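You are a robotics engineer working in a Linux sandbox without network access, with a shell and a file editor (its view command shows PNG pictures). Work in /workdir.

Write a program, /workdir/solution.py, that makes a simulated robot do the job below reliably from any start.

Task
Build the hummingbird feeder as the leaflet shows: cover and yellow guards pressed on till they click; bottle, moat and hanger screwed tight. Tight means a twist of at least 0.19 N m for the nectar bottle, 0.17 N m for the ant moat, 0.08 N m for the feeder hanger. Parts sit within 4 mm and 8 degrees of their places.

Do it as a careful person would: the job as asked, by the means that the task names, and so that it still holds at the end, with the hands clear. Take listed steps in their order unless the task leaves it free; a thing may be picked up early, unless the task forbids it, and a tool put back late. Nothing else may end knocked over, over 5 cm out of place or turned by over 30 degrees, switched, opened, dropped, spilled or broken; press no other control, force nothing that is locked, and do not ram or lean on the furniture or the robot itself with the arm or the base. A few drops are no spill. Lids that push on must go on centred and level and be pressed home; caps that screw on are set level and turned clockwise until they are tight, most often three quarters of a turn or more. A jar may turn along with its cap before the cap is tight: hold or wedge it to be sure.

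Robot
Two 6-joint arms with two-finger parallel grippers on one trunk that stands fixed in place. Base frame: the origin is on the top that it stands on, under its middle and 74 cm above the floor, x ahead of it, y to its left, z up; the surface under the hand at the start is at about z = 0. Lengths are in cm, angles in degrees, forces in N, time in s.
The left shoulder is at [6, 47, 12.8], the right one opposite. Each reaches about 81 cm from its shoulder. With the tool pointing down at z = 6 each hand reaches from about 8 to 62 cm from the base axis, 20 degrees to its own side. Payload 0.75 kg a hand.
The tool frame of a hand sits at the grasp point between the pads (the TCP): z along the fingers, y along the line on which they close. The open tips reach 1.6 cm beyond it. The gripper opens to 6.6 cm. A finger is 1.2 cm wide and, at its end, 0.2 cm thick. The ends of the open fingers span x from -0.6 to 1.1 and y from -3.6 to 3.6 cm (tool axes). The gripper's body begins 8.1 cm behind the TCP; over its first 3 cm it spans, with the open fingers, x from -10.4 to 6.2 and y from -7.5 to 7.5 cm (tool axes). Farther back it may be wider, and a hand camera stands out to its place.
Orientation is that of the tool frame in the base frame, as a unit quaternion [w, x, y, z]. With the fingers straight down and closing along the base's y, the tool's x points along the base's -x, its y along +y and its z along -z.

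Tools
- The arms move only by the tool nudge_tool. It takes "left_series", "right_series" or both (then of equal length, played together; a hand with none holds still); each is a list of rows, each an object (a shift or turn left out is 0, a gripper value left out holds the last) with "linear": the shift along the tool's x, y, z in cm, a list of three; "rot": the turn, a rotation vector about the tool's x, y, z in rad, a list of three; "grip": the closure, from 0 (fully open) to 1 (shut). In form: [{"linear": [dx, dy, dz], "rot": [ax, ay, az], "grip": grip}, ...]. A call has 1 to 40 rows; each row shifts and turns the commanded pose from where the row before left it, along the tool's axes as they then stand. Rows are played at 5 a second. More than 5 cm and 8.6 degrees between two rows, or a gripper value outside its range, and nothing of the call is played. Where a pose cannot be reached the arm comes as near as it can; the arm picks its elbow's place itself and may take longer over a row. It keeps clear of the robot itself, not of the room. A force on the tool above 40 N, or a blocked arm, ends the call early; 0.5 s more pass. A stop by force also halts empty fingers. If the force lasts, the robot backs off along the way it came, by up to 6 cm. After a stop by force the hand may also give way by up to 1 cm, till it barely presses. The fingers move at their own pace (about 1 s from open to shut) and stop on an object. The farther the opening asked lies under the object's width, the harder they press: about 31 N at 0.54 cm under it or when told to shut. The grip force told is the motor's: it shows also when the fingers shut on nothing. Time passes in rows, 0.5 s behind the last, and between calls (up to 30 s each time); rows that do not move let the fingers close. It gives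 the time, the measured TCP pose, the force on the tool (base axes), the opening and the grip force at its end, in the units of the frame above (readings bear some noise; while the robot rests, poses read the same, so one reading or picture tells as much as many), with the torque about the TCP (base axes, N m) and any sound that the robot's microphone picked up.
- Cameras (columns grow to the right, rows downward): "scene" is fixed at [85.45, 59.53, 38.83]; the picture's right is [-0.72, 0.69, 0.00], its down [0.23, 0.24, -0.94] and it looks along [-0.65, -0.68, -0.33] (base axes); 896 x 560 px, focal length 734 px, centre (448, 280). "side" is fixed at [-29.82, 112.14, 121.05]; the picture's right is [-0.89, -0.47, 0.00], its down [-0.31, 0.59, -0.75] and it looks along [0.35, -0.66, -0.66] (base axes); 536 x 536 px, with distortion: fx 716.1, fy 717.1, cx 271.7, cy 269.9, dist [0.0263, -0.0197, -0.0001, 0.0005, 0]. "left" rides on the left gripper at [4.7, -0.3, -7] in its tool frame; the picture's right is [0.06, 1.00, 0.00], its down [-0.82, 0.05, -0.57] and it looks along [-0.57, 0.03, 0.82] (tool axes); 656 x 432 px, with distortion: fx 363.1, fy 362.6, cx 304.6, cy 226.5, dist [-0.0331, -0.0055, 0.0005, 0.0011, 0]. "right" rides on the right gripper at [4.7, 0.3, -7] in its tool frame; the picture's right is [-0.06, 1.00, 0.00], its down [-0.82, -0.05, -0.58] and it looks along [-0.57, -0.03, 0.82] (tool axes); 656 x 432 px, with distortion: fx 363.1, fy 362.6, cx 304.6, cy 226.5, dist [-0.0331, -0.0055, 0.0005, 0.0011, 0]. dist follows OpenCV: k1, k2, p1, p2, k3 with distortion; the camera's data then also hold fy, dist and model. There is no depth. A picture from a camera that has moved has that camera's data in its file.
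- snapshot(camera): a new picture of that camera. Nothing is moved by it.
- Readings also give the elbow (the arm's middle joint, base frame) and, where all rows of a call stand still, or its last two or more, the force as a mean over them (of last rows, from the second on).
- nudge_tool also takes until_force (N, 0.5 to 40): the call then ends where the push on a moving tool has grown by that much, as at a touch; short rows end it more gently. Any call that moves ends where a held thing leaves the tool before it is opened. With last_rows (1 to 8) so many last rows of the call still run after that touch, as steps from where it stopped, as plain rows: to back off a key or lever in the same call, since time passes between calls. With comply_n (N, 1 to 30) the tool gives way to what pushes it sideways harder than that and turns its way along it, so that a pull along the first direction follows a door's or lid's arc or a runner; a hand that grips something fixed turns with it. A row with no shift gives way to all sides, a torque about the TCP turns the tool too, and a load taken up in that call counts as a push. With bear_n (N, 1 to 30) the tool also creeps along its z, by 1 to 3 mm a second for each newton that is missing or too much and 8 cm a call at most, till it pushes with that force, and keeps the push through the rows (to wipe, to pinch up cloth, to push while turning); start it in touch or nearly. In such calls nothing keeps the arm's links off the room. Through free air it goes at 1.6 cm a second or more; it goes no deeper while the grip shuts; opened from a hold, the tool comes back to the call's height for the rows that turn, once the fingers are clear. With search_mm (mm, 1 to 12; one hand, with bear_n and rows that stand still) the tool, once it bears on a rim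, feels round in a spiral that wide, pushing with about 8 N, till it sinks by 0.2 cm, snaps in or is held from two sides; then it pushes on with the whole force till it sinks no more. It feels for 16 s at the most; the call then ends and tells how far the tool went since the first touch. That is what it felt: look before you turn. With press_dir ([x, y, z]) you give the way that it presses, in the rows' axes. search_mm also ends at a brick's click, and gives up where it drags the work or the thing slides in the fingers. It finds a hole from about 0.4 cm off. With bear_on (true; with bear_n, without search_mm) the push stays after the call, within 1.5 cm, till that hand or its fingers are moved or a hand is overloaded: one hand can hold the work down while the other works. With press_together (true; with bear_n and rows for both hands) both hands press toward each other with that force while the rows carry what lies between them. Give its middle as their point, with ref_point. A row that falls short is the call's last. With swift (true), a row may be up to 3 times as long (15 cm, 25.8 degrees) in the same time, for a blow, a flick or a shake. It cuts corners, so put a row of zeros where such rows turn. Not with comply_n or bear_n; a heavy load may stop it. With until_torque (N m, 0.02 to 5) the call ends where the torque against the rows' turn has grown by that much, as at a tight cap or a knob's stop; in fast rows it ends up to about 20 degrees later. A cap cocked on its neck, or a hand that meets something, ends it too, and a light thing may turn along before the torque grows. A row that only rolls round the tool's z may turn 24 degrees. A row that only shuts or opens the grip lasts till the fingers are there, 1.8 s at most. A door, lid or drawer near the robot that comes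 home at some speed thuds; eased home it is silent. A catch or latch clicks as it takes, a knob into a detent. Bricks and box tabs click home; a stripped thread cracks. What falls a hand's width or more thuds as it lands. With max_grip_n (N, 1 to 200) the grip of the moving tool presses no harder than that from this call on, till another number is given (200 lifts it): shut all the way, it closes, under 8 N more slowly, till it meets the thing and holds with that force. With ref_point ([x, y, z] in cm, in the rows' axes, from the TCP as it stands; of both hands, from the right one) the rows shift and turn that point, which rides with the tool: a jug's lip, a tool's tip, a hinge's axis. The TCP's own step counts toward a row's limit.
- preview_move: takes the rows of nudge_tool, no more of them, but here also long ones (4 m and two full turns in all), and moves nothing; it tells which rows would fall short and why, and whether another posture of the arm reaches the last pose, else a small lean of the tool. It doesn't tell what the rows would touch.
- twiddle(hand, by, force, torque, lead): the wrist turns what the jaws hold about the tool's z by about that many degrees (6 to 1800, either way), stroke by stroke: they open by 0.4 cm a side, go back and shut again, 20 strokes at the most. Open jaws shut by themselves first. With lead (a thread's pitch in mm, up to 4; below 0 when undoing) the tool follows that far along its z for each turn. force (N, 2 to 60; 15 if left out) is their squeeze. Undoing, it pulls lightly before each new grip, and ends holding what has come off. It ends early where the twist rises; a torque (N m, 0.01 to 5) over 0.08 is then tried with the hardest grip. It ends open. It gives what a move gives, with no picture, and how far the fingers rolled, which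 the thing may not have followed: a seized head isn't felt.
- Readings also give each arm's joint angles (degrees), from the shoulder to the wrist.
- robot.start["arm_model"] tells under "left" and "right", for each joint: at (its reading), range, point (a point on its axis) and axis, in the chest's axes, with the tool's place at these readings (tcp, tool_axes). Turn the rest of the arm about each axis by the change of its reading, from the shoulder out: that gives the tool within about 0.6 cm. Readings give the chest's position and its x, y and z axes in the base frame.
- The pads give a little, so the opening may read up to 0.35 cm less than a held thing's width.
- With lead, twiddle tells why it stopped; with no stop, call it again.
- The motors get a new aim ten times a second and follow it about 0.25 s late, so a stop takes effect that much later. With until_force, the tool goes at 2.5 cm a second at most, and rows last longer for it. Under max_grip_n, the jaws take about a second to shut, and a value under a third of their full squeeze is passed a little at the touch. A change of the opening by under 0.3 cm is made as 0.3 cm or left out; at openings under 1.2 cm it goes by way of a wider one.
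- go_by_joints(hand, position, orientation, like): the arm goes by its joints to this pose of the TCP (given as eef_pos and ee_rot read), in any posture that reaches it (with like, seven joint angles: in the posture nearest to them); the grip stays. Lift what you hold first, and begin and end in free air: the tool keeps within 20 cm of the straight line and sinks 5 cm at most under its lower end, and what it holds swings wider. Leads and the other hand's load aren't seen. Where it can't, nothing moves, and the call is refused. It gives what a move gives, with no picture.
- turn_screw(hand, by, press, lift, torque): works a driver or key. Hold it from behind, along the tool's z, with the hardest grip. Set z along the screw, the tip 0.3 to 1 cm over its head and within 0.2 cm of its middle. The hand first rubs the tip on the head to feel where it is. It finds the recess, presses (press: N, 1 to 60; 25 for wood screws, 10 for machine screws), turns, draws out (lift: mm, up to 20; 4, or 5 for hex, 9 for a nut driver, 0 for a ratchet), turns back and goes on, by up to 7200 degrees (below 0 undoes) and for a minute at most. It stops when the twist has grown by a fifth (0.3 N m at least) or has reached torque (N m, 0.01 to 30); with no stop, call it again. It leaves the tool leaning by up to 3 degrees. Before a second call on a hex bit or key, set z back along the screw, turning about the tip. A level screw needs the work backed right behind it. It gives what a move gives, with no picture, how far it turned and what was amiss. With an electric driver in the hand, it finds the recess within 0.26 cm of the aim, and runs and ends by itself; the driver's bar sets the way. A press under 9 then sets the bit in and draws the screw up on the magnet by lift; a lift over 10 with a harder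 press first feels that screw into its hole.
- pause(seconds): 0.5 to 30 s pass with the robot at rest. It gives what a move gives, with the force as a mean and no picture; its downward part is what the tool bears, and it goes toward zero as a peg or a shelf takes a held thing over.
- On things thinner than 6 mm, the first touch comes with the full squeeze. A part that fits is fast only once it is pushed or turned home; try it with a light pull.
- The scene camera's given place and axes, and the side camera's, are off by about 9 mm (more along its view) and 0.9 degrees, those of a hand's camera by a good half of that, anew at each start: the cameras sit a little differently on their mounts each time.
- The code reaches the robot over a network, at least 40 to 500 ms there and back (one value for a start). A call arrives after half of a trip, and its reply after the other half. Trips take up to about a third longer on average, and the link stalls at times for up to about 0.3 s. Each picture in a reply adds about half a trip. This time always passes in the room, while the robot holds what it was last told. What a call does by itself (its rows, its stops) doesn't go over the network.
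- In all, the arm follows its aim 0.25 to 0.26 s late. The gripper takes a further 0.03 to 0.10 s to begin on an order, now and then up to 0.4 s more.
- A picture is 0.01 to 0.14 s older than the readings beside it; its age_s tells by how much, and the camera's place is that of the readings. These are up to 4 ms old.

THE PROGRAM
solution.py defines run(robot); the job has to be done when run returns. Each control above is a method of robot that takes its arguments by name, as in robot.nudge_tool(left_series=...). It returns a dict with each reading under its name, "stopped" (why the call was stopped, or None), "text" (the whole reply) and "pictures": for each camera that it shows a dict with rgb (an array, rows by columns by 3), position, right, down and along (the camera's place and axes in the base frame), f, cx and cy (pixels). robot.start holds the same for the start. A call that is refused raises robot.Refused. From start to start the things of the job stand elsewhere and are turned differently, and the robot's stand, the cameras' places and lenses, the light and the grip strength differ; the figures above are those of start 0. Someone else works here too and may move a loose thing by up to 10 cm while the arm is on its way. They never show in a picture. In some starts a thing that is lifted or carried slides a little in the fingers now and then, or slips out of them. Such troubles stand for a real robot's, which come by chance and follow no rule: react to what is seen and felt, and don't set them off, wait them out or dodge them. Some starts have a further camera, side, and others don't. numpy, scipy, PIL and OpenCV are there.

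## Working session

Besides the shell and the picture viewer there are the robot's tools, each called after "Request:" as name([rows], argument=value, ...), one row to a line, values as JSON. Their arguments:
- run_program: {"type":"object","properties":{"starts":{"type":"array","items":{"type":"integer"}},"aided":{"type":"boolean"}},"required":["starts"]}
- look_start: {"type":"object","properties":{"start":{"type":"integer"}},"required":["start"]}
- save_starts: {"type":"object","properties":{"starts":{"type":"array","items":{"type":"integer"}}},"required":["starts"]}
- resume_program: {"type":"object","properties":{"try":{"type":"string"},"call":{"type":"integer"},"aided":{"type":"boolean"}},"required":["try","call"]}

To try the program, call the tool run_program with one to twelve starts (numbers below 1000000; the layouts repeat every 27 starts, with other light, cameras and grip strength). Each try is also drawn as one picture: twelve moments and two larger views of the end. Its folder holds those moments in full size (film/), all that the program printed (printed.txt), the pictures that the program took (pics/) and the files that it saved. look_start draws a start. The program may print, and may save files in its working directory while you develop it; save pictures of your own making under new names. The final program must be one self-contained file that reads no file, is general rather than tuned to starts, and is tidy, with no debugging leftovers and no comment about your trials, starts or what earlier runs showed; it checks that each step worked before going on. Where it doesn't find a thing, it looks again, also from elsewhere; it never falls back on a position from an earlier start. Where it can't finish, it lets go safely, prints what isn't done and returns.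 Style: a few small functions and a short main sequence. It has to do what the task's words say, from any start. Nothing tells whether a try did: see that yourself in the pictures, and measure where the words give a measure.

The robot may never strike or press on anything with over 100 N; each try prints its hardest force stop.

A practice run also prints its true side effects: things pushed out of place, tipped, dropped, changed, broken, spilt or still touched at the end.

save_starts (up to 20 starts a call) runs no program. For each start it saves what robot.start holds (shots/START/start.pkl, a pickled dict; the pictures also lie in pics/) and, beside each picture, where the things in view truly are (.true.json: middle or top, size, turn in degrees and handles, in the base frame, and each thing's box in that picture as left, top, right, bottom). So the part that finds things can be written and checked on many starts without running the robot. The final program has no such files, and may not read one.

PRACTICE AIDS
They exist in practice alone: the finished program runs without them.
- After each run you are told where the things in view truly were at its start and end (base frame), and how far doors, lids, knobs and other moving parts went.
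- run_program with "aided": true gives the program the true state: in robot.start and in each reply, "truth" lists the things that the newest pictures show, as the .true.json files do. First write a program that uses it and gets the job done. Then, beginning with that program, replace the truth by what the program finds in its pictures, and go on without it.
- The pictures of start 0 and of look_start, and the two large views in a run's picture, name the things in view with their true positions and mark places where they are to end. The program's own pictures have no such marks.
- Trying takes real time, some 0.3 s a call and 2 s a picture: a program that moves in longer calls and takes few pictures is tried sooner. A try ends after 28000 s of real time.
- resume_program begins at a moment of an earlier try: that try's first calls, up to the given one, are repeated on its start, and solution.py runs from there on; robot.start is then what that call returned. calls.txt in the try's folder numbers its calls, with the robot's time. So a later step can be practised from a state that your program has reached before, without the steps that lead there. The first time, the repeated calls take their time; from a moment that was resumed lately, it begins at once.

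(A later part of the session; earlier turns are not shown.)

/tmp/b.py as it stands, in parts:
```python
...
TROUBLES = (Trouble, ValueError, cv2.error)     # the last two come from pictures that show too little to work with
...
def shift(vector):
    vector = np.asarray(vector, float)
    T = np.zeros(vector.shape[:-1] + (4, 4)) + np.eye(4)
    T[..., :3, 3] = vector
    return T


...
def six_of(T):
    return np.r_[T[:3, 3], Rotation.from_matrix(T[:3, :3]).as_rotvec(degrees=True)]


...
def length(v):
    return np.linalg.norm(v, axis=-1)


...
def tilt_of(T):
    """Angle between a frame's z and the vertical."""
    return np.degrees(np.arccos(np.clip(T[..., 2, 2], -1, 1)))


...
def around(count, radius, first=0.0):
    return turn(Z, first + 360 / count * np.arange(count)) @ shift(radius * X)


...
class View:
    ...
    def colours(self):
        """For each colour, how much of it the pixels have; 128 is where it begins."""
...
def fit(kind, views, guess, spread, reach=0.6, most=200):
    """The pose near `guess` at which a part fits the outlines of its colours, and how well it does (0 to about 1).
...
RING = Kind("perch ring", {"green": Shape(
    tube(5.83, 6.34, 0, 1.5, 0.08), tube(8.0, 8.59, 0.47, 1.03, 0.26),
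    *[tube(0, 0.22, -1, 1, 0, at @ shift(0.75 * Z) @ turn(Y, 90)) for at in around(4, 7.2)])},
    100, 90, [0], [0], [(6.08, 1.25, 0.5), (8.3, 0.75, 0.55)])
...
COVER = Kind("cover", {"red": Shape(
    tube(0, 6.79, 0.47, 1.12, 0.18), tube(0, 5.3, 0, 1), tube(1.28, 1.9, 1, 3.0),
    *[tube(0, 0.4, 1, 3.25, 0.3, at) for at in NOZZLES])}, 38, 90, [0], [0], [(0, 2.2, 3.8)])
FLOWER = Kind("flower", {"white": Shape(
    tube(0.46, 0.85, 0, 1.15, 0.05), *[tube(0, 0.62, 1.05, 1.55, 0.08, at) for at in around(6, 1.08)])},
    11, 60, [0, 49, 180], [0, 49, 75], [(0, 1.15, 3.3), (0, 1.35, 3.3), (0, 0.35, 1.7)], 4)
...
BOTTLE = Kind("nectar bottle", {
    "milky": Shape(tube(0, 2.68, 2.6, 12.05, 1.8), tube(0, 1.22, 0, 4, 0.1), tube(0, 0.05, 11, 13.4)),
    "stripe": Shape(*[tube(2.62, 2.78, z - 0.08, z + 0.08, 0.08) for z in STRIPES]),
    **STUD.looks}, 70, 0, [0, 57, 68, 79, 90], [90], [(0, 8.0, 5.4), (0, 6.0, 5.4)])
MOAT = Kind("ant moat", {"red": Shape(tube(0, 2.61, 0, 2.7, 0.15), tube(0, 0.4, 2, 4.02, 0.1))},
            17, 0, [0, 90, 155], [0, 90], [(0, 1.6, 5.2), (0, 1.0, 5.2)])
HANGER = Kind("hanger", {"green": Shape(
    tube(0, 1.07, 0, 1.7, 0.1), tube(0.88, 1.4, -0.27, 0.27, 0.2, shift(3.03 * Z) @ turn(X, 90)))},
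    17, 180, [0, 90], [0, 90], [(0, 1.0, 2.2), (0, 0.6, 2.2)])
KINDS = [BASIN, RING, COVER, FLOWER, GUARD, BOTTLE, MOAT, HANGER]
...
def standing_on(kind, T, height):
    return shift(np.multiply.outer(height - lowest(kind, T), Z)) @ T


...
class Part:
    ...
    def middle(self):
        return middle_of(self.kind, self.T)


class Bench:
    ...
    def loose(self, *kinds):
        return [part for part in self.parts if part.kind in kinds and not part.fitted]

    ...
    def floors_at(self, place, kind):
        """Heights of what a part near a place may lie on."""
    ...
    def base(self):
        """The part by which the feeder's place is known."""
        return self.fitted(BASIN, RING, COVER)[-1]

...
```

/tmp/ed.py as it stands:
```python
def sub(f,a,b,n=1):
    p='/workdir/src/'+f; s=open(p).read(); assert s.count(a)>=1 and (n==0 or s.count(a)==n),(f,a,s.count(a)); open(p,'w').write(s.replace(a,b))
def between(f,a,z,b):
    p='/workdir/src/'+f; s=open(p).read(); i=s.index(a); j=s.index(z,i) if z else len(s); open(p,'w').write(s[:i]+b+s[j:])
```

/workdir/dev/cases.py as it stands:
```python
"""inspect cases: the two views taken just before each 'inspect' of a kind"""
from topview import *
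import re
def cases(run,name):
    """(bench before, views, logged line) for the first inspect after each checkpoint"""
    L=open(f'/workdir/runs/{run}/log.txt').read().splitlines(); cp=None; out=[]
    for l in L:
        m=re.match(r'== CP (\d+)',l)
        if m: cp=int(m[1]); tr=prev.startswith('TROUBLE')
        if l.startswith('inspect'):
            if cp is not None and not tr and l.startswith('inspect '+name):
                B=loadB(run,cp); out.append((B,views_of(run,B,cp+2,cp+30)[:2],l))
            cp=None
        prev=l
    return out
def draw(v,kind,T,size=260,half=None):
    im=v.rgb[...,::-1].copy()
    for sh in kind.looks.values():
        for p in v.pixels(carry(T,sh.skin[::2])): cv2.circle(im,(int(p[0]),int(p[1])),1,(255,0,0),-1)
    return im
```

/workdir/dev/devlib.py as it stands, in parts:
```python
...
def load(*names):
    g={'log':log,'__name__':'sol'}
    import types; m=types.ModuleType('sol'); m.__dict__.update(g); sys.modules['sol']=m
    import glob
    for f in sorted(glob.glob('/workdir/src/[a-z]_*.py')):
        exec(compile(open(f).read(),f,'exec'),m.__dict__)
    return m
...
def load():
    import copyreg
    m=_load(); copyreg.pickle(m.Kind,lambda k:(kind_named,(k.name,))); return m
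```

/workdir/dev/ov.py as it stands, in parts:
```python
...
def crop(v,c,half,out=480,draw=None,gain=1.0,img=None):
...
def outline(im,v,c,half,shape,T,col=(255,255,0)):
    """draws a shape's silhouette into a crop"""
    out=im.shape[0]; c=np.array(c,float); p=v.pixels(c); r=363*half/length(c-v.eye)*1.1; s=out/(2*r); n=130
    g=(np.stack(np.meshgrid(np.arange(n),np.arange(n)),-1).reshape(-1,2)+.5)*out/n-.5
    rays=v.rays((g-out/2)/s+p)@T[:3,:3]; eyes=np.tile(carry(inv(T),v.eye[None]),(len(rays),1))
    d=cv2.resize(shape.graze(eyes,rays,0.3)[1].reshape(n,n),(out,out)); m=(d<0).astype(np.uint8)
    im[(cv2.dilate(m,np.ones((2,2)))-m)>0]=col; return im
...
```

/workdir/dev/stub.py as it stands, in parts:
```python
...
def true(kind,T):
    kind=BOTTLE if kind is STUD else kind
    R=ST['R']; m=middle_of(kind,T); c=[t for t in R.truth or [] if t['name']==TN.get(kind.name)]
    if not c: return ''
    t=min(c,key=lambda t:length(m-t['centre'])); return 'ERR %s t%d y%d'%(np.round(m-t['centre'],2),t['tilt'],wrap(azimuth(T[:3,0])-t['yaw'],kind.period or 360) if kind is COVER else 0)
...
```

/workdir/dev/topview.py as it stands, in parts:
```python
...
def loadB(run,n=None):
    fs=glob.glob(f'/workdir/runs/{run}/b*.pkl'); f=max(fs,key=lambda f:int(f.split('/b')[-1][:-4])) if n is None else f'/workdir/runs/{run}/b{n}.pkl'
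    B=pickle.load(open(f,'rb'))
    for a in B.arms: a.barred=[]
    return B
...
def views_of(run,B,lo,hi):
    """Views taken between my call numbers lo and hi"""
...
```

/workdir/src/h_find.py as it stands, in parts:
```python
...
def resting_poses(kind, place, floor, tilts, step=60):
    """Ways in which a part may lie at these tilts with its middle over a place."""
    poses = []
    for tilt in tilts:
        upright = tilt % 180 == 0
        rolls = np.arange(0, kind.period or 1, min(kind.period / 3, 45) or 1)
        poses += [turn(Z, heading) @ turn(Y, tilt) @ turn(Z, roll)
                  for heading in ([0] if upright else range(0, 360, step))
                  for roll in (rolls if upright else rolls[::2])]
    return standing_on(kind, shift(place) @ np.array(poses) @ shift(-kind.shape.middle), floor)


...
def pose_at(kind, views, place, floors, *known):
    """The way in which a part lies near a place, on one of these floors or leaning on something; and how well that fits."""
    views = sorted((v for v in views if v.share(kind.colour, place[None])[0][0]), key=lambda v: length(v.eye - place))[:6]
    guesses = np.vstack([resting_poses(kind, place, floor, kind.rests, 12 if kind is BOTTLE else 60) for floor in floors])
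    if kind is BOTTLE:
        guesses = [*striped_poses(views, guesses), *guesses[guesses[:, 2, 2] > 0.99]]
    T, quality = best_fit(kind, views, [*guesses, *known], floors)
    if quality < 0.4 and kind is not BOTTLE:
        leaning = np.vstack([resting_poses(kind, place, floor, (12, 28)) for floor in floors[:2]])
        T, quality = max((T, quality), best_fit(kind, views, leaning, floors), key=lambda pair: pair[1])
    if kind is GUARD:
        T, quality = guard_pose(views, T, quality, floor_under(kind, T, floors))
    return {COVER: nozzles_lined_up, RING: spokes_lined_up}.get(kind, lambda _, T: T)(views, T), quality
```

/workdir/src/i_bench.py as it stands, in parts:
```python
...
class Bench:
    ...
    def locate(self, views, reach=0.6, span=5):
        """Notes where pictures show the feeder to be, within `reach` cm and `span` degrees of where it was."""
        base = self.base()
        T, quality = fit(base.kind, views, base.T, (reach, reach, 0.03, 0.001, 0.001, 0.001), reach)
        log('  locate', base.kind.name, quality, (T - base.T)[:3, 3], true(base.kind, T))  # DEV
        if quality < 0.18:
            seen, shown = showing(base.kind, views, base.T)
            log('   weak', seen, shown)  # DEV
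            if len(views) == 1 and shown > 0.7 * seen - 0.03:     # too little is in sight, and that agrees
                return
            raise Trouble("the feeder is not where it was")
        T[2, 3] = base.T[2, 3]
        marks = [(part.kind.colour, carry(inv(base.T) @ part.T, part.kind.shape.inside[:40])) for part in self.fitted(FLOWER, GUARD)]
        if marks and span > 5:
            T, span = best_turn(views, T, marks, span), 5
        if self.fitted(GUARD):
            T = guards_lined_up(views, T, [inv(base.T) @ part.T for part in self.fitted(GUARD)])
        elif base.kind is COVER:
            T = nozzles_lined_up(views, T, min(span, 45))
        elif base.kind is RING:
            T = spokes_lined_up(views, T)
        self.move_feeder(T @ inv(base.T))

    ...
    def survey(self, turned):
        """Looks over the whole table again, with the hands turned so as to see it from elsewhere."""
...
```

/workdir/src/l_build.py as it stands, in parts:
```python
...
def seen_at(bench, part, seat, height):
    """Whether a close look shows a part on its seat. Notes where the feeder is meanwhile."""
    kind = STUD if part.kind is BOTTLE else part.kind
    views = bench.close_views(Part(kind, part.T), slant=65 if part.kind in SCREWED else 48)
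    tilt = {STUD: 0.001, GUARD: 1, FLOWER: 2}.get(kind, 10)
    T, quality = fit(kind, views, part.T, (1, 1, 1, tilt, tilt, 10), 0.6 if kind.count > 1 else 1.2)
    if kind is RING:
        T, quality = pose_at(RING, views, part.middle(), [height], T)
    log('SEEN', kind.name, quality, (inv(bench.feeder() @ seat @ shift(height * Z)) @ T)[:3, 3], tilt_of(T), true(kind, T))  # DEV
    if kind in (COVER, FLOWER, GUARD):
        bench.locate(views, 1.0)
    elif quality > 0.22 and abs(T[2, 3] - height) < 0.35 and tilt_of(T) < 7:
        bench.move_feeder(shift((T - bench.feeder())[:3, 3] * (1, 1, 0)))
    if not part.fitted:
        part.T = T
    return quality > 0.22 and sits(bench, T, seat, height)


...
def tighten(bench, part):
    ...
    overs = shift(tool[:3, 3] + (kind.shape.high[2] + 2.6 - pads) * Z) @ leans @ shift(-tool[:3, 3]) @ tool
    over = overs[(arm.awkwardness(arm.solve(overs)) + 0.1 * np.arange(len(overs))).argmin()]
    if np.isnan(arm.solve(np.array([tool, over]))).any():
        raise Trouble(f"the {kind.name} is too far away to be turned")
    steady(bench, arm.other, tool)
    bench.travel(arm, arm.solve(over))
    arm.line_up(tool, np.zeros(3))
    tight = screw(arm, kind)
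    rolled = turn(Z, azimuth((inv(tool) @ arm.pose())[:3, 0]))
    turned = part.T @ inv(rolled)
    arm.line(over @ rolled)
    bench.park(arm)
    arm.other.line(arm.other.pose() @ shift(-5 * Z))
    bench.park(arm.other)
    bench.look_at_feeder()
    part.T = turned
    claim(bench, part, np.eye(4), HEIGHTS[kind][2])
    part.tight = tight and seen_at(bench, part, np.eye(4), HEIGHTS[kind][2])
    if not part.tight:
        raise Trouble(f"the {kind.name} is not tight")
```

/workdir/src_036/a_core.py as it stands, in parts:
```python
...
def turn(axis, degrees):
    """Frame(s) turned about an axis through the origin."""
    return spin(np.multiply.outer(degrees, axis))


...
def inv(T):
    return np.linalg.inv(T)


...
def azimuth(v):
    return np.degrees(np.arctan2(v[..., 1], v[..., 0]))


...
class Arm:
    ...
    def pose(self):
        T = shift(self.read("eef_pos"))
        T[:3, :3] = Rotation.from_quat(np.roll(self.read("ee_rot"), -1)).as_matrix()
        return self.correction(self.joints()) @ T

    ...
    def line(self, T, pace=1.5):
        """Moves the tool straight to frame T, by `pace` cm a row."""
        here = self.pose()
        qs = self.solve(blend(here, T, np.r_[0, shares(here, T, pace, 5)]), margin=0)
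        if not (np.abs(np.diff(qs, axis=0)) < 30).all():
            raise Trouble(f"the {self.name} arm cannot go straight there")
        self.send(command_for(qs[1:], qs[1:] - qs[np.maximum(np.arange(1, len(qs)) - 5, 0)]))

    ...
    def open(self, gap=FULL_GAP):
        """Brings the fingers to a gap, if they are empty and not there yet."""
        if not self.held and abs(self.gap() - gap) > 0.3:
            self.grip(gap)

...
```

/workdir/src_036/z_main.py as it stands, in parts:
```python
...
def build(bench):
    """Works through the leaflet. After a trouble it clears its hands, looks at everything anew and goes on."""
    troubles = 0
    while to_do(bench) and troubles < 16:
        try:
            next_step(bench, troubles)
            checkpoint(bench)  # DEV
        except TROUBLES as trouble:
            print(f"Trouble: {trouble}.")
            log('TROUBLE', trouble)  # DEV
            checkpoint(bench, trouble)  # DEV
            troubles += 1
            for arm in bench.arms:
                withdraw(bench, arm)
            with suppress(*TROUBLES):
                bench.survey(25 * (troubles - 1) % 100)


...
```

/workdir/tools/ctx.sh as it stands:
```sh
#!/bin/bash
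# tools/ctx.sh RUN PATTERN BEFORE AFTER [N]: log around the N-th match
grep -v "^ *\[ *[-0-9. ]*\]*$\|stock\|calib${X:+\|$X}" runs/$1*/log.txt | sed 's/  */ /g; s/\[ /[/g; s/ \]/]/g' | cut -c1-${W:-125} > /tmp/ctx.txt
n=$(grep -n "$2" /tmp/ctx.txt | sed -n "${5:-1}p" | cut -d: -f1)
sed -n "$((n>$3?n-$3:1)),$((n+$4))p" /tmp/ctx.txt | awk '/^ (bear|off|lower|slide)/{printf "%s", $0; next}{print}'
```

View /workdir/view/m.png

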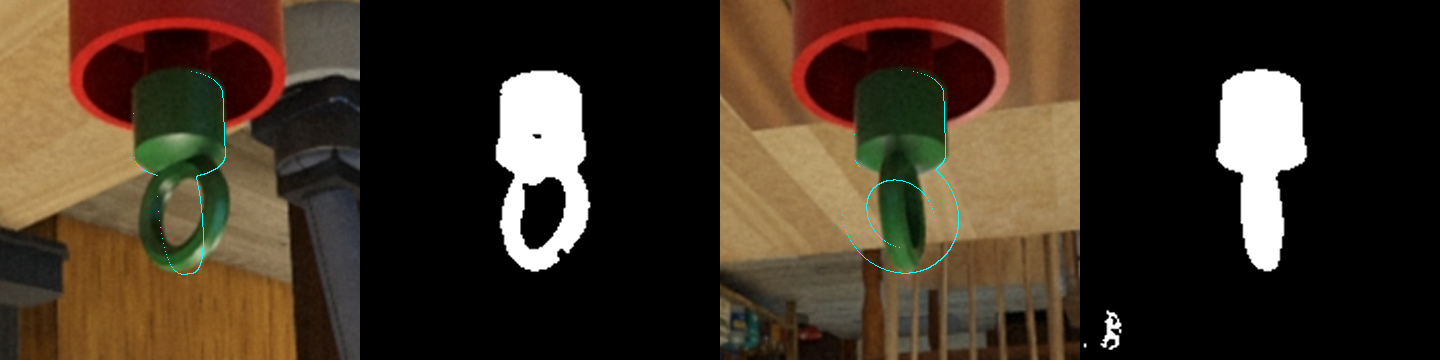

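```bash
cd /tmp; cat > e2.py <<'E'
from ed import *
sub('l_build.py','''    T, quality = fit(kind, views, part.T, (1, 1, 1, tilt, tilt, 10), 0.6 if kind.count > 1 else 1.2)
''','''    T, quality = max((fit(kind, views, guess, (1, 1, 1, tilt, tilt, 10), 0.6 if kind.count > 1 else 1.2)
                      for guess in part.T @ turn(Z, range(0, 180, 30) if kind is HANGER else [0])), key=lambda pair: pair[1])
''')
sub('l_build.py','''    rolled = turn(Z, azimuth((inv(tool) @ arm.pose())[:3, 0]))
    turned = part.T @ inv(rolled)
    arm.line(over @ rolled)
''','''    arm.line(over @ turn(Z, azimuth((inv(tool) @ arm.pose())[:3, 0])))
''')
sub('l_build.py','''    part.T = turned
''','')
E
python3 e2.py; sed -n 20,36p /workdir/src/a_core.py; cd /workdir; cat > /tmp/h2.py <<'E'
import sys; sys.path.insert(0,'/workdir/dev')
from cases import *
run='040_start109'; B=loadB(run,791); vs=views_of(run,B,780,791)+views_of(run,B,791,933)[-9:-6]
p=B.loose(HANGER)[0]; print([v.n for v in vs],p.T[:3,3],azimuth(p.T[:3,0]))
ims=[[],[]]
for v in vs[:5]:
    ims[0].append(outline(crop(v,p.middle(),4,300),v,p.middle(),4,HANGER.shape,p.T))
    ims[1].append(crop(v,p.middle(),4,300,img=cv2.cvtColor(np.uint8(255*(v.colours['green']>127)),cv2.COLOR_GRAY2BGR)))
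cv2.imwrite('view/m.png',np.vstack([np.hstack(i) for i in ims]))
print(B.floors_at(p.middle(),HANGER))
E
python3 /tmp/h2.py; python3 -c "
import json
print([t for t in json.load(open('shots/1/pics/000_scene.true.json'))['things'] if 'hanger' in t['name'] or 'board' in t['name']])"
```

```text
TROUBLES = (Trouble, ValueError, cv2.error)     # the last two come from pictures that show too little to work with


# ---------------------------------------------------------------- frames (4 x 4, cm, degrees)

def turn(axis, degrees):
    """Frame(s) turned about an axis through the origin."""
    return spin(np.multiply.outer(degrees, axis))


def spin(vector):
    """Frame(s) turned by a rotation vector."""
    vector = np.asarray(vector, float)
    T = np.zeros(vector.shape[:-1] + (4, 4))
    T[..., :3, :3] = Rotation.from_rotvec(vector.reshape(-1, 3), degrees=True).as_matrix().reshape(vector.shape + (3,))
    T[..., 3, 3] = 1
    return T
[783, 786, 791, 887, 893, 896] [47.71 20.38  0.3 ] 100.9568692556803
[np.float64(0.0), np.float64(0.7)]
[{'name': 'feeder hanger', 'centre': [47.6, 21.6, 1.1], 'size': [2.8, 2.2, 4.4], 'yaw': 160.0, 'tilt': 90, 'foot_top_z': [-0.6, 2.8]}, {'name': 'bottle board', 'centre': [41.5, 10.5, 1.2], 'size': [23.0, 8.0, 2.3], 'yaw': -91.0, 'tilt': 0, 'foot_top_z': [0.0, 2.3], 'box': [298, 242, 453, 322]}, {'name': 'flower board', 'centre': [27.0, 11.0, 0.8], 'size': [25.0, 13.0, 1.5], 'yaw': -90.0, 'tilt': 0, 'foot_top_z': [0.0, 1.5], 'box': [298, 305, 490, 434]}]
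```

View /workdir/view/m.png

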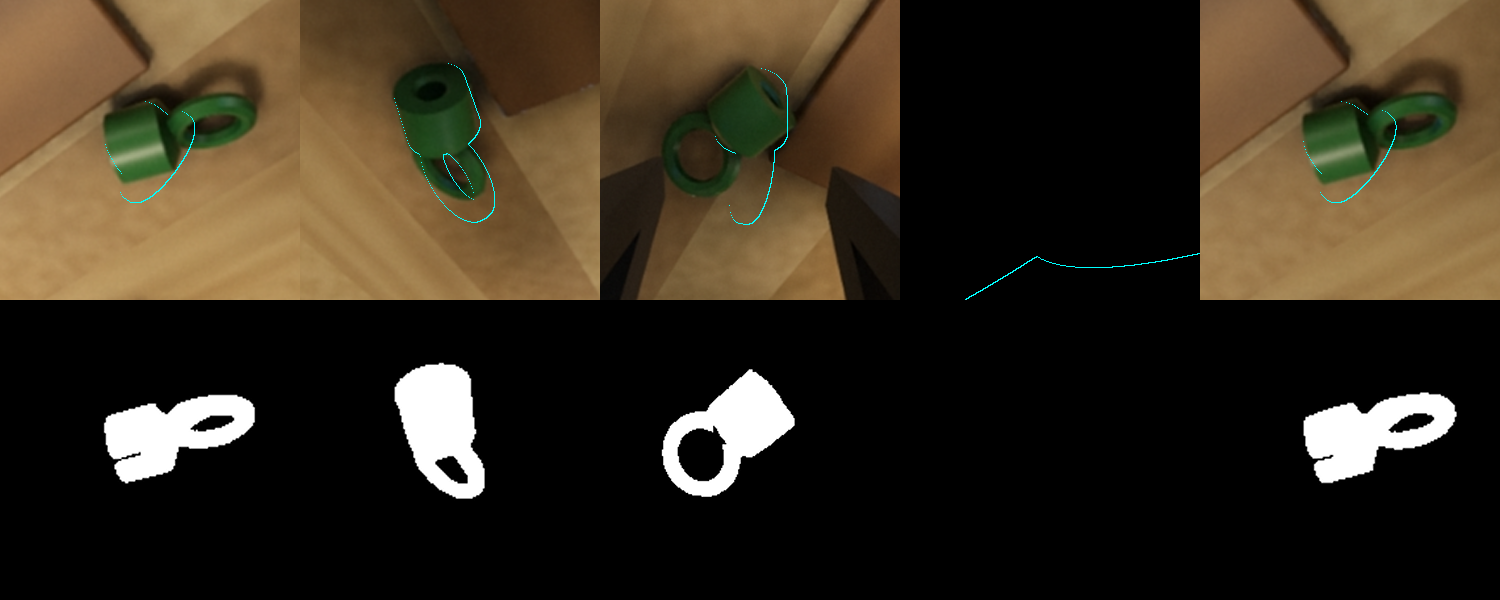

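```bash
cd /workdir; cat > /tmp/h3.py <<'E'
import sys; sys.path.insert(0,'/workdir/dev')
from cases import *
S.log=lambda *a,**k: None
real=S.resting_poses
def fine(kind,place,floor,tilts,step=60):
    poses=[]
    for tilt in tilts:
        upright = tilt % 180 == 0
        rolls = np.arange(0, kind.period or 1, min(kind.period / 3, 45) or 1)
        poses += [turn(Z, heading) @ turn(Y, tilt) @ turn(Z, roll) for heading in ([0] if upright else range(0, 360, STEP)) for roll in rolls[::ROLL]]
    return standing_on(kind, shift(place) @ np.array(poses) @ shift(-kind.shape.middle), floor)
for run in sys.argv[1:]:
    for B,vs,l in cases(run,'hanger')[:1]:
        p=min(B.loose(HANGER),key=lambda p:0); out=[]
        for STEP,ROLL in ((0,0),(60,1),(30,1)):
            S.resting_poses=fine if STEP else real; t0=time.time()
            T,q=S.pose_at(HANGER,vs,p.middle(),B.floors_at(p.middle(),HANGER),p.T); out.append('%.2f t%3d %4.1fs'%(q,tilt_of(T),time.time()-t0))
        print(run,' | '.join(out),l[-8:],flush=True)
E
L=$(for r in runs/03[235]_* runs/040_*; do [ -f $r/calls_full.txt ] && [ -f $r/log.txt ] && grep -q '^calib' $r/log.txt && basename $r; done); echo $L | tr ' ' '\n' | OMP_NUM_THREADS=1 OPENBLAS_NUM_THREADS=1 timeout 560 xargs -P2 -n8 python3 /tmp/h3.py 2>&1 | sort
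```

```text
032_start29 0.79 t 89  0.1s | 0.79 t 89  0.2s | 0.79 t 89  0.3s ] t90 y0
032_start30 0.70 t 92  0.1s | 0.70 t 92  0.2s | 0.70 t 92  0.3s ] t90 y0
032_start31 0.78 t 91  0.1s | 0.78 t 91  0.2s | 0.78 t 91  0.3s ] t90 y0
032_start35 0.83 t 90  0.1s | 0.83 t 90  0.2s | 0.83 t 90  0.3s ] t90 y0
032_start38 0.65 t 90  0.2s | 0.65 t 90  0.2s | 0.65 t 90  0.3s ] t90 y0
033_start27 0.67 t 91  0.1s | 0.67 t 91  0.2s | 0.67 t 91  0.3s ] t90 y0
033_start32 0.81 t 91  0.1s | 0.81 t 91  0.2s | 0.81 t 91  0.3s ] t90 y0
033_start33 0.77 t 90  0.1s | 0.77 t 90  0.2s | 0.77 t 90  0.3s ] t90 y0
033_start40 0.72 t 89  0.2s | 0.72 t 89  0.2s | 0.72 t 89  0.3s ] t90 y0
033_start41 0.63 t 91  0.2s | 0.63 t 91  0.2s | 0.63 t 91  0.3s ] t90 y0
033_start42 0.74 t 90  0.2s | 0.74 t 90  0.2s | 0.74 t 90  0.3s ] t90 y0
033_start45 0.74 t 88  0.1s | 0.74 t 88  0.2s | 0.74 t 88  0.3s ] t90 y0
033_start46 0.72 t 91  0.2s | 0.72 t 91  0.2s | 0.72 t 91  0.3s ] t90 y0
035_start47 0.77 t 90  0.2s | 0.77 t 90  0.2s | 0.77 t 90  0.3s ] t90 y0
035_start48 0.72 t 89  0.1s | 0.72 t 89  0.2s | 0.72 t 89  0.3s ] t90 y0
035_start49 0.61 t 94  0.1s | 0.61 t 94  0.2s | 0.61 t 94  0.3s ] t90 y0
035_start50 0.76 t 89  0.1s | 0.76 t 89  0.2s | 0.76 t 89  0.3s ] t90 y0
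035_start51 0.70 t 90  0.1s | 0.70 t 90  0.2s | 0.70 t 90  0.3s ] t90 y0
035_start52 0.78 t 91  0.2s | 0.78 t 91  0.2s | 0.78 t 91  0.3s ] t90 y0
035_start53 0.79 t 91  0.1s | 0.79 t 91  0.2s | 0.79 t 91  0.3s ] t90 y0
035_start63 0.74 t 89  0.1s | 0.74 t 89  0.2s | 0.74 t 89  0.3s ] t90 y0
035_start68 0.67 t 89  0.2s | 0.67 t 89  0.2s | 0.67 t 89  0.3s ] t90 y0
035_start69 0.74 t 90  0.2s | 0.74 t 90  0.2s | 0.74 t 90  0.3s ] t90 y0
035_start70 0.75 t 90  0.2s | 0.75 t 90  0.2s | 0.75 t 90  0.3s ] t90 y0
035_start71 0.76 t 89  0.2s | 0.76 t 89  0.2s | 0.76 t 89  0.3s ] t90 y0
040_start109 0.38 t 23  0.5s | 0.65 t 91  0.3s | 0.65 t 91  0.6s ] t90 y0
040_start112 0.72 t 91  0.1s | 0.72 t 91  0.2s | 0.72 t 91  0.3s ] t90 y0
040_start116 0.78 t 89  0.2s | 0.78 t 89  0.2s | 0.78 t 89  0.3s ] t90 y0
040_start121 0.72 t 89  0.2s | 0.72 t 89  0.2s | 0.72 t 89  0.3s ] t90 y0
040_start122 0.67 t 90  0.2s | 0.67 t 90  0.2s | 0.67 t 90  0.3s ] t90 y0
040_start123 0.76 t 90  0.1s | 0.76 t 90  0.2s | 0.76 t 90  0.3s ] t90 y0
040_start124 0.76 t 90  0.4s | 0.76 t 90  0.2s | 0.76 t 90  0.3s ] t90 y0
040_start125 0.72 t 89  0.1s | 0.72 t 89  0.2s | 0.72 t 89  0.3s ] t90 y0
040_start126 0.73 t 89  0.1s | 0.73 t 89  0.2s | 0.73 t 89  0.3s ] t90 y0
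040_start127 0.73 t 90  0.2s | 0.73 t 90  0.2s | 0.73 t 90  0.3s ] t90 y0
040_start128 0.63 t 89  0.1s | 0.63 t 89  0.2s | 0.63 t 89  0.3s ] t90 y0
040_start129 0.81 t 90  0.1s | 0.81 t 90  0.2s | 0.81 t 90  0.3s ] t90 y0
```

```bash
cd /workdir; cat > /tmp/h4.py <<'E'
import sys; sys.path.insert(0,'/workdir/dev')
from cases import *
S.log=lambda *a,**k: None
real=S.resting_poses
def fine(kind,place,floor,tilts,step=60):
    poses=[]
    for tilt in tilts:
        upright = tilt % 180 == 0
        rolls = np.arange(0, kind.period or 1, min(kind.period / 3, 45) or 1)
        poses += [turn(Z, heading) @ turn(Y, tilt) @ turn(Z, roll) for heading in ([0] if upright else range(0, 360, min(step,STEP))) for roll in rolls[::ROLL]]
    return standing_on(kind, shift(place) @ np.array(poses) @ shift(-kind.shape.middle), floor)
for run in sys.argv[1:]:
  for kind in (FLOWER,MOAT,RING,COVER):
    for B,vs,l in cases(run,kind.name):
        at=np.array(l.split(' at [')[1].split(']')[0].split(),float)
        p=min(B.loose(kind),key=lambda p:length(p.middle()-at)); out=[]; qs=[]
        for STEP,ROLL in ((0,0),(60,1),(30,1)):
            S.resting_poses=fine if STEP else real; t0=time.time()
            try: T,q=S.pose_at(kind,vs,p.middle(),B.floors_at(p.middle(),kind),p.T)
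            except Exception as e: T,q=np.eye(4),0
            out.append('%.2f t%3d %4.1fs'%(q,tilt_of(T),time.time()-t0)); qs.append(q)
        print('DIFF' if np.ptp(qs)>0.02 else 'same',run,kind.name,' | '.join(out),l[-8:],flush=True)
E
L=$(for r in runs/03[235]_* runs/040_*; do [ -f $r/calls_full.txt ] && [ -f $r/log.txt ] && grep -q '^calib' $r/log.txt && basename $r; done); echo $L | tr ' ' '\n' | OMP_NUM_THREADS=1 OPENBLAS_NUM_THREADS=1 timeout 570 xargs -P2 -n8 python3 /tmp/h4.py > /tmp/h4.txt 2>&1; grep -c same /tmp/h4.txt; grep -v same /tmp/h4.txt
```

```text
308
DIFF 032_start33 flower 0.64 t  3  0.2s | 0.55 t  0  0.2s | 0.55 t  0  0.3s 2] t5 y0
DIFF 035_start63 flower 0.67 t  0  0.2s | 0.64 t  0  0.2s | 0.64 t  0  0.3s 2] t0 y0
```

```bash
cd /workdir; for r in 116 127 126; do echo "#### $r"; grep -n "TROUBLE" runs/040_start$r/log.txt; done; tools/ctx.sh 040_start116 "TROUBLE" 22 3 1 | cut -c1-190
```

```text
#### 116
424:TROUBLE the feeder is not where it was
488:TROUBLE the feeder is not where it was
694:TROUBLE the feeder is not where it was
#### 127
421:TROUBLE the feeder is not where it was
#### 126
191:TROUBLE the left arm finds no clear way
 off [-0.1 -0.14 -0.08] off [-0.04 -0.09 0.19] stroke 0 149.40 5.19 [26.88 -10.16 14.56] 0.06 0.00
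 stroke 0 149.30 5.19 [26.73 -10.08 14.48] 0.08 -0.30
 stroke 0 149.50 5.20 [26.73 -10.16 14.48] 0.05 -1.30
 stroke 0 149.40 5.20 [26.63 -10.14 14.5] 0.08 -0.10
 [610 nudge_tool] stopped in row 11 (right hand): the torque grew by the amount asked; the commanded pose is now the measured
 stroke 1 27.10 5.23 [26.1 -10.09 14.59] -0.08 0.50
 yaws -91 [141. -140. 57.]
 bear 2.82 4.80 bear 8.34 4.77 bear 13.39 4.77 bear 18.36 4.76 [621 nudge_tool] stopped in row 8 (right hand): the torque grew by the amount asked; the commanded pose is now the measured 
 stroke 2 -136.80 5.19 [26.06 -9.88 14.58] -0.11 -0.80
 yaws -99 [133. -124. 57.]
 travel right [2.52 -34. 118.12 3.26 94.73 -1.51] 2 0
 travel left [-3.92 -34.33 118.84 3.75 96.63 -2.35] 1 0
 travel right [60.73 -19. 122.44 2.88 50.98 -0.07] 1 0
 travel right [80.89 25.9 65.55 -17.69 99.05 118.57] 1 0
 locate cover 0.05 [-0.12 0.04 -0.01] ERR [1.11 -0.47 0.02] t0 y21
 weak 0.79 0.46
TROUBLE the feeder is not where it was
== CP 635 t728 todo 3 10:08
 travel left [-3.92 -34.33 118.84 3.75 96.63 -2.35] 1 0
 travel right [2.52 -34. 118.12 3.26 94.73 -1.51] 2 0
```

```bash
cd /tmp; cat > e3.py <<'E'
from ed import *
sub('h_find.py','''for roll in (rolls if upright else rolls[::2])]''','''for roll in (rolls if upright or kind is HANGER else rolls[::2])]''')
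sub('h_find.py','''    guesses = np.vstack([resting_poses(kind, place, floor, kind.rests, 12 if kind is BOTTLE else 60) for floor in floors])
''','''    guesses = np.vstack([resting_poses(kind, place, floor, kind.rests, {BOTTLE: 12, HANGER: 30}.get(kind, 60)) for floor in floors])
''')
E
python3 e3.py; cd /workdir; grep -h -B3 -A1 "weak" runs/040_start1{16,27}/log.txt | grep "locate\|weak\|TROUBLE"; grep -h -A1 "TROUBLE the feeder" runs/040_start1{16,27}/log.txt | grep CP; cat > /tmp/f1.py <<'E'
import sys; sys.path.insert(0,'/workdir/dev')
from cases import *
ims=[]
for run,n in (('040_start116',635),):
    B=loadB(run,n); vs=views_of(run,B,n-12,n)[-2:]; p=B.base()
    for v in vs:
        ims.append(outline(crop(v,p.middle(),10,380),v,p.middle(),10,COVER.shape,p.T))
        ims.append(crop(v,p.middle(),10,380,img=cv2.cvtColor(np.uint8(255*(v.colours['red']>127)),cv2.COLOR_GRAY2BGR)))
    for reach in (1.0,1.5,2,3):
        T,q=fit(COVER,vs,p.T,(reach,reach,0.03,.001,.001,.001),reach); print(reach,q,(T-p.T)[:3,3])
    for d in around(6,1.0)[:,:3,3]:
        T,q=fit(COVER,vs,shift(d)@p.T,(1,1,0.03,.001,.001,.001),0.8); print(d,q,(T-p.T)[:3,3])
cv2.imwrite('view/m.png',np.hstack(ims))
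E
python3 /tmp/f1.py
```

```text
  locate cover 0.04 [-0.14 -0.09 -0.  ] ERR [-0.12 -0.72  0.02] t0 y0
   weak 0.28 0.24
  locate cover 0.05 [-0.12  0.04 -0.01] ERR [ 1.11 -0.47  0.02] t0 y21
   weak 0.79 0.46
TROUBLE the feeder is not where it was
  locate cover 0.06 [ 0.13 -0.17  0.  ] ERR [ 0.88 -1.09  0.03] t0 y12
   weak 0.78 0.47
TROUBLE the feeder is not where it was
  locate cover 0.18 [-0.07 -0.29 -0.02] ERR [-0.06 -0.62  0.01] t0 y-4
   weak 0.79 0.46
TROUBLE the feeder is not where it was
  locate cover 0.04 [ 0.01 -0.11 -0.01] ERR [-1.48 -0.6   0.02] t0 y18
   weak 0.75 0.42
TROUBLE the feeder is not where it was
== CP 635 t728 todo 3 10:08
== CP 769 t872 todo 3 10:12
== CP 1165 t1400 todo 1 10:30
== CP 643 t824 todo 3 10:10
1.0 0.0371872107464607 [1.02 0.01 0.  ]
1.5 0.04693955125172205 [-0.12  0.04 -0.01]
2 0.04707802556923667 [-0.12  0.03 -0.01]
3 0.28472671297073543 [-1.33 -0.02 -0.05]
[1. 0. 0.] 0.02694841710656025 [1.22 0.04 0.  ]
[0.5  0.87 0.  ] 0.01772807806927478 [0.7  0.71 0.  ]
[-0.5   0.87  0.  ] 0.03035235865292505 [-0.4   1.05 -0.  ]
[-1.  0.  0.] 0.28570468955633704 [-1.33 -0.02 -0.05]
[-0.5  -0.87  0.  ] 0.040952325507064374 [-0.13 -0.82  0.  ]
[ 0.5  -0.87  0.  ] 0.027374761277321445 [ 0.9  -0.85  0.  ]
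```

View /workdir/view/m.png

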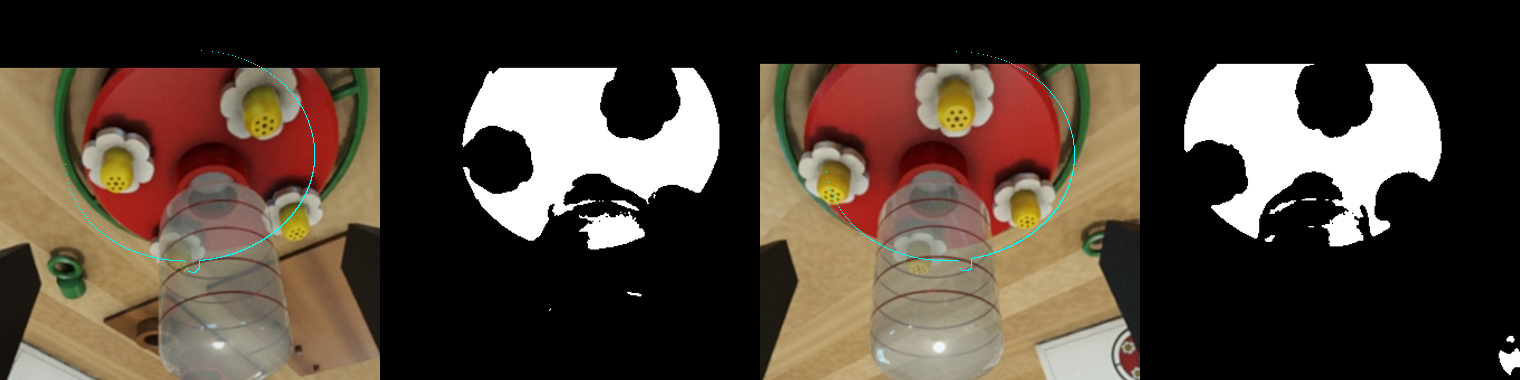

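```bash
cd /workdir; grep -h "locate" runs/035*/log.txt runs/03[789]*/log.txt runs/040*/log.txt | awk '{ if ($2=="perch") q=$4; else q=$3; if (q<0.3) print $2, q}' | sort | uniq -c | awk '{printf "%s:%s x%s  ", $2,$3,$1}'; echo; grep -h "locate" runs/035*/log.txt runs/03[789]*/log.txt runs/040*/log.txt | awk '{ if ($2=="perch") q=$4; else q=$3; if (q<0.2 && q>0.06) print}' | cut -c1-90 | head -40; sed -n 178,191p runs/040_start126/log.txt | cut -c1-160
```

```text
basin:0.11 x1  basin:0.12 x1  basin:0.17 x1  basin:0.21 x2  basin:0.22 x1  basin:0.25 x3  basin:0.26 x1  basin:0.28 x2  cover:0.03 x1  cover:0.04 x3  cover:0.05 x1  cover:0.06 x1  cover:0.09 x2  cover:0.12 x2  cover:0.15 x1  cover:0.18 x2  cover:0.19 x3  cover:0.23 x2  cover:0.24 x2  cover:0.25 x2  cover:0.26 x3  cover:0.27 x3  cover:0.28 x2  cover:0.29 x3  
  locate cover 0.09 [-0.08 -0.11 -0.  ] ERR [0.46 0.06 0.02] t0 y1
  locate cover 0.12 [-0.08 -0.08  0.  ] ERR [-0.44  0.17  0.03] t0 y0
  locate cover 0.09 [-0.1   0.06  0.  ] ERR [-0.09  0.3   0.03] t0 y0
  locate cover 0.18 [-0.13  0.03  0.  ] ERR [-0.03  0.27  0.03] t0 y0
  locate cover 0.15 [-0.08 -0.06  0.  ] ERR [-0.1   0.21  0.03] t0 y0
  locate basin 0.12 [ 0.05 -0.13 -0.01] ERR [ 0.21  0.08 -0.01] t0 y0
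  locate basin 0.17 [-0.02  0.51 -0.01] ERR [ 0.16  0.71 -0.01] t0 y0
  locate cover 0.19 [-0.08 -0.13 -0.01] ERR [-0.32 -0.19  0.01] t0 y0
  locate cover 0.19 [-0.45 -0.03 -0.03] ERR [-0.04 -0.54 -0.  ] t0 y3
  locate cover 0.18 [-0.07 -0.29 -0.02] ERR [-0.06 -0.62  0.01] t0 y-4
  locate basin 0.11 [0.39 0.25 0.  ] ERR [0.36 0.15 0.01] t0 y0
  locate cover 0.12 [-0.13 -0.03  0.  ] ERR [-0.25  0.06  0.03] t0 y0
  locate cover 0.19 [ 0.01  0.13 -0.  ] ERR [-0.05 -0.13  0.02] t0 y0
  travel left [-119.33  -18.59  140.87   15.32   78.06 -143.65] 1 0
inspect flower 0.77 moved [0.09 0.02 0.  ] tilt 0.00 at [ 7.09 32.6   0.78] ERR [ 0.39  0.2  -0.02] t0 y0
plan flower [('left', 'grip', 0, 'pitch', 15)] cost 1.70 stop None
   [286 preview_move]  | every row is in reach
  travel left [-90.8  -17.24 142.39   2.31  70.81  11.25] 1 0
  confirm flower 0.90 [ 0.02 -0.01  0.01 -0.    0.    0.23] ERR [ 0.4   0.2  -0.01] t0 y0
    off [ 0.06  0.01 -0.12]
  at grasp [-0.09 -0.05 -0.04  0.18 -0.26  0.18] [-1.3 -0.2  1.6]
  gripped 3.27 33.1 [ 0.  -0.6 -0.5]
   slide [0. 0. 0.] 0.45 399
  hold flower gap 3.27 ERR [0.39 0.19 0.05] t0 y0
  travel left [-86.76  39.56  56.91  14.11  87.78  79.39] 3 -1.83
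  left at 3.68 0
TROUBLE the left arm finds no clear way
```

```bash
cd /tmp; cat > e4.py <<'E'
from ed import *
sub('i_bench.py','''        T, quality = fit(base.kind, views, base.T, (reach, reach, 0.03, 0.001, 0.001, 0.001), reach)
''','''        guesses = [base.T, *(shift(around(6, reach)[:, :3, 3]) @ base.T if len(views) > 1 else [])]
        T, quality = max((fit(base.kind, views, guess, (reach, reach, 0.03, 0.001, 0.001, 0.001), reach) for guess in guesses),
                         key=lambda pair: pair[1])
''')
sub('i_bench.py','''        if quality < 0.18:
''','''        if quality < (0.12 if len(views) > 1 else 0.18):
''')
sub('z_main.py','''    troubles = 0
    while''','''    troubles = 0
    if len(bench.parts) < sum(kind.count for kind in KINDS):    # a part that is not seen could be run into
        with suppress(*TROUBLES):
            bench.survey(50)
    while''')
E
python3 e4.py; cd /workdir; grep -n "key=lambda pair: pair\[1\]" src/*.py | wc -l; cat > /tmp/f2.py <<'E'
import sys; sys.path.insert(0,'/workdir/dev')
from cases import *
S.true=lambda *a:''; S.log=lambda *a,**k: print(*a)
for run,n in (('040_start116',635),('040_start116',769),('040_start116',1165),('040_start127',643)):
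    B=loadB(run,n); vs=views_of(run,B,n-12,n)[-2:]; T0=B.base().T; t0=time.time()
    B.locate(vs,1.5,45); print(run,n,six_of(inv(T0)@B.base().T),time.time()-t0)
E
python3 /tmp/f2.py; sed -n 660,694p runs/040_start116/log.txt | cut -c1-150
```

```text
6
  locate cover 0.2860228093068607 [-1.33 -0.02 -0.05] 
040_start116 635 [ -1.3    0.28  -0.     0.     0.   -22.81] 0.24428653717041016
  locate cover 0.19188171663095854 [-0.82  0.37 -0.03] 
040_start116 769 [ -0.87   0.23  -0.     0.    -0.   -12.58] 0.20969915390014648
  locate cover 0.19606477946870407 [-0.06 -0.29 -0.03] 
040_start116 1165 [ 0.12 -0.27  0.    0.   -0.    3.91] 0.21219635009765625
  locate cover 0.31747154876225586 [ 1.76  0.98 -0.02] 
040_start127 643 [  1.95  -0.52   0.     0.    -0.   -18.21] 0.2133786678314209
  travel right [  2.52 -34.   118.12   3.26  94.73  -1.51] 1 0
  travel left [-58.92  20.7   96.51 -30.74  39.22 -77.46] 1 0
    bear 9.44 5.03
    bear 13.56 5.03
    bear 17.56 5.03
    bear 19.09 5.03
  tip [ 0.16 -0.08  0.03]
  travel right [64.39 10.94 68.83  3.18 98.63 -1.23] 2 0
    off [-0.04 -0.17 -0.24]
    off [-0.03 -0.14 -0.08]
    off [ 0.04 -0.03  0.14]
  stroke 0 149.50 2.09 [23.66 -9.69 20.92] 0.07 0.90
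  stroke 0 149.20 2.08 [23.62 -9.73 20.91] 0.05 0.90
  stroke 0 149.40 2.05 [23.62 -9.69 20.94] 0.04 0.90
  stroke 0 149.50 2.07 [23.63 -9.8  21.09] 0.07 -0.30
  stroke 0 149.40 2.05 [23.61 -9.73 21.05] 0.04 0.40
  stroke 0 149.70 2.05 [23.59 -9.75 21.02] 0.07 -0.90
   [1143 nudge_tool] stopped in row 6 (right hand): the torque grew by the amount asked; the commanded pose is now the measured one | stopped in row 6
  stroke 1 0.50 2.05 [23.63 -9.9  21.05] -0.20 -0.10
    yaws -122 [ 133. -113.  179.]
    bear 5.27 5.03
    bear 9.52 5.02
    bear 13.47 5.03
    bear 16.89 5.02
    bear 20.26 5.02
   [1150 nudge_tool] stopped in row 3 (right hand): the torque grew by the amount asked; the commanded pose is now the measured one | stopped in row 3
  stroke 2 2.60 2.05 [23.69 -9.91 21.04] -0.20 0.50
    yaws -121 [ 133. -113.  176.]
  travel right [  2.52 -34.   118.12   3.26  94.73  -1.51] 2 0
  travel left [ -3.92 -34.33 118.84   3.75  96.63  -2.35] 1 0
  travel right [ 53.85 -19.09 122.55  15.94  53.91 -32.5 ] 1 0
  travel right [  46.75   32.26   55.28   21.4   107.05 -130.89] 2 0
  locate cover 0.18 [-0.07 -0.29 -0.02] ERR [-0.06 -0.62  0.01] t0 y-4
   weak 0.79 0.46
TROUBLE the feeder is not where it was
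```

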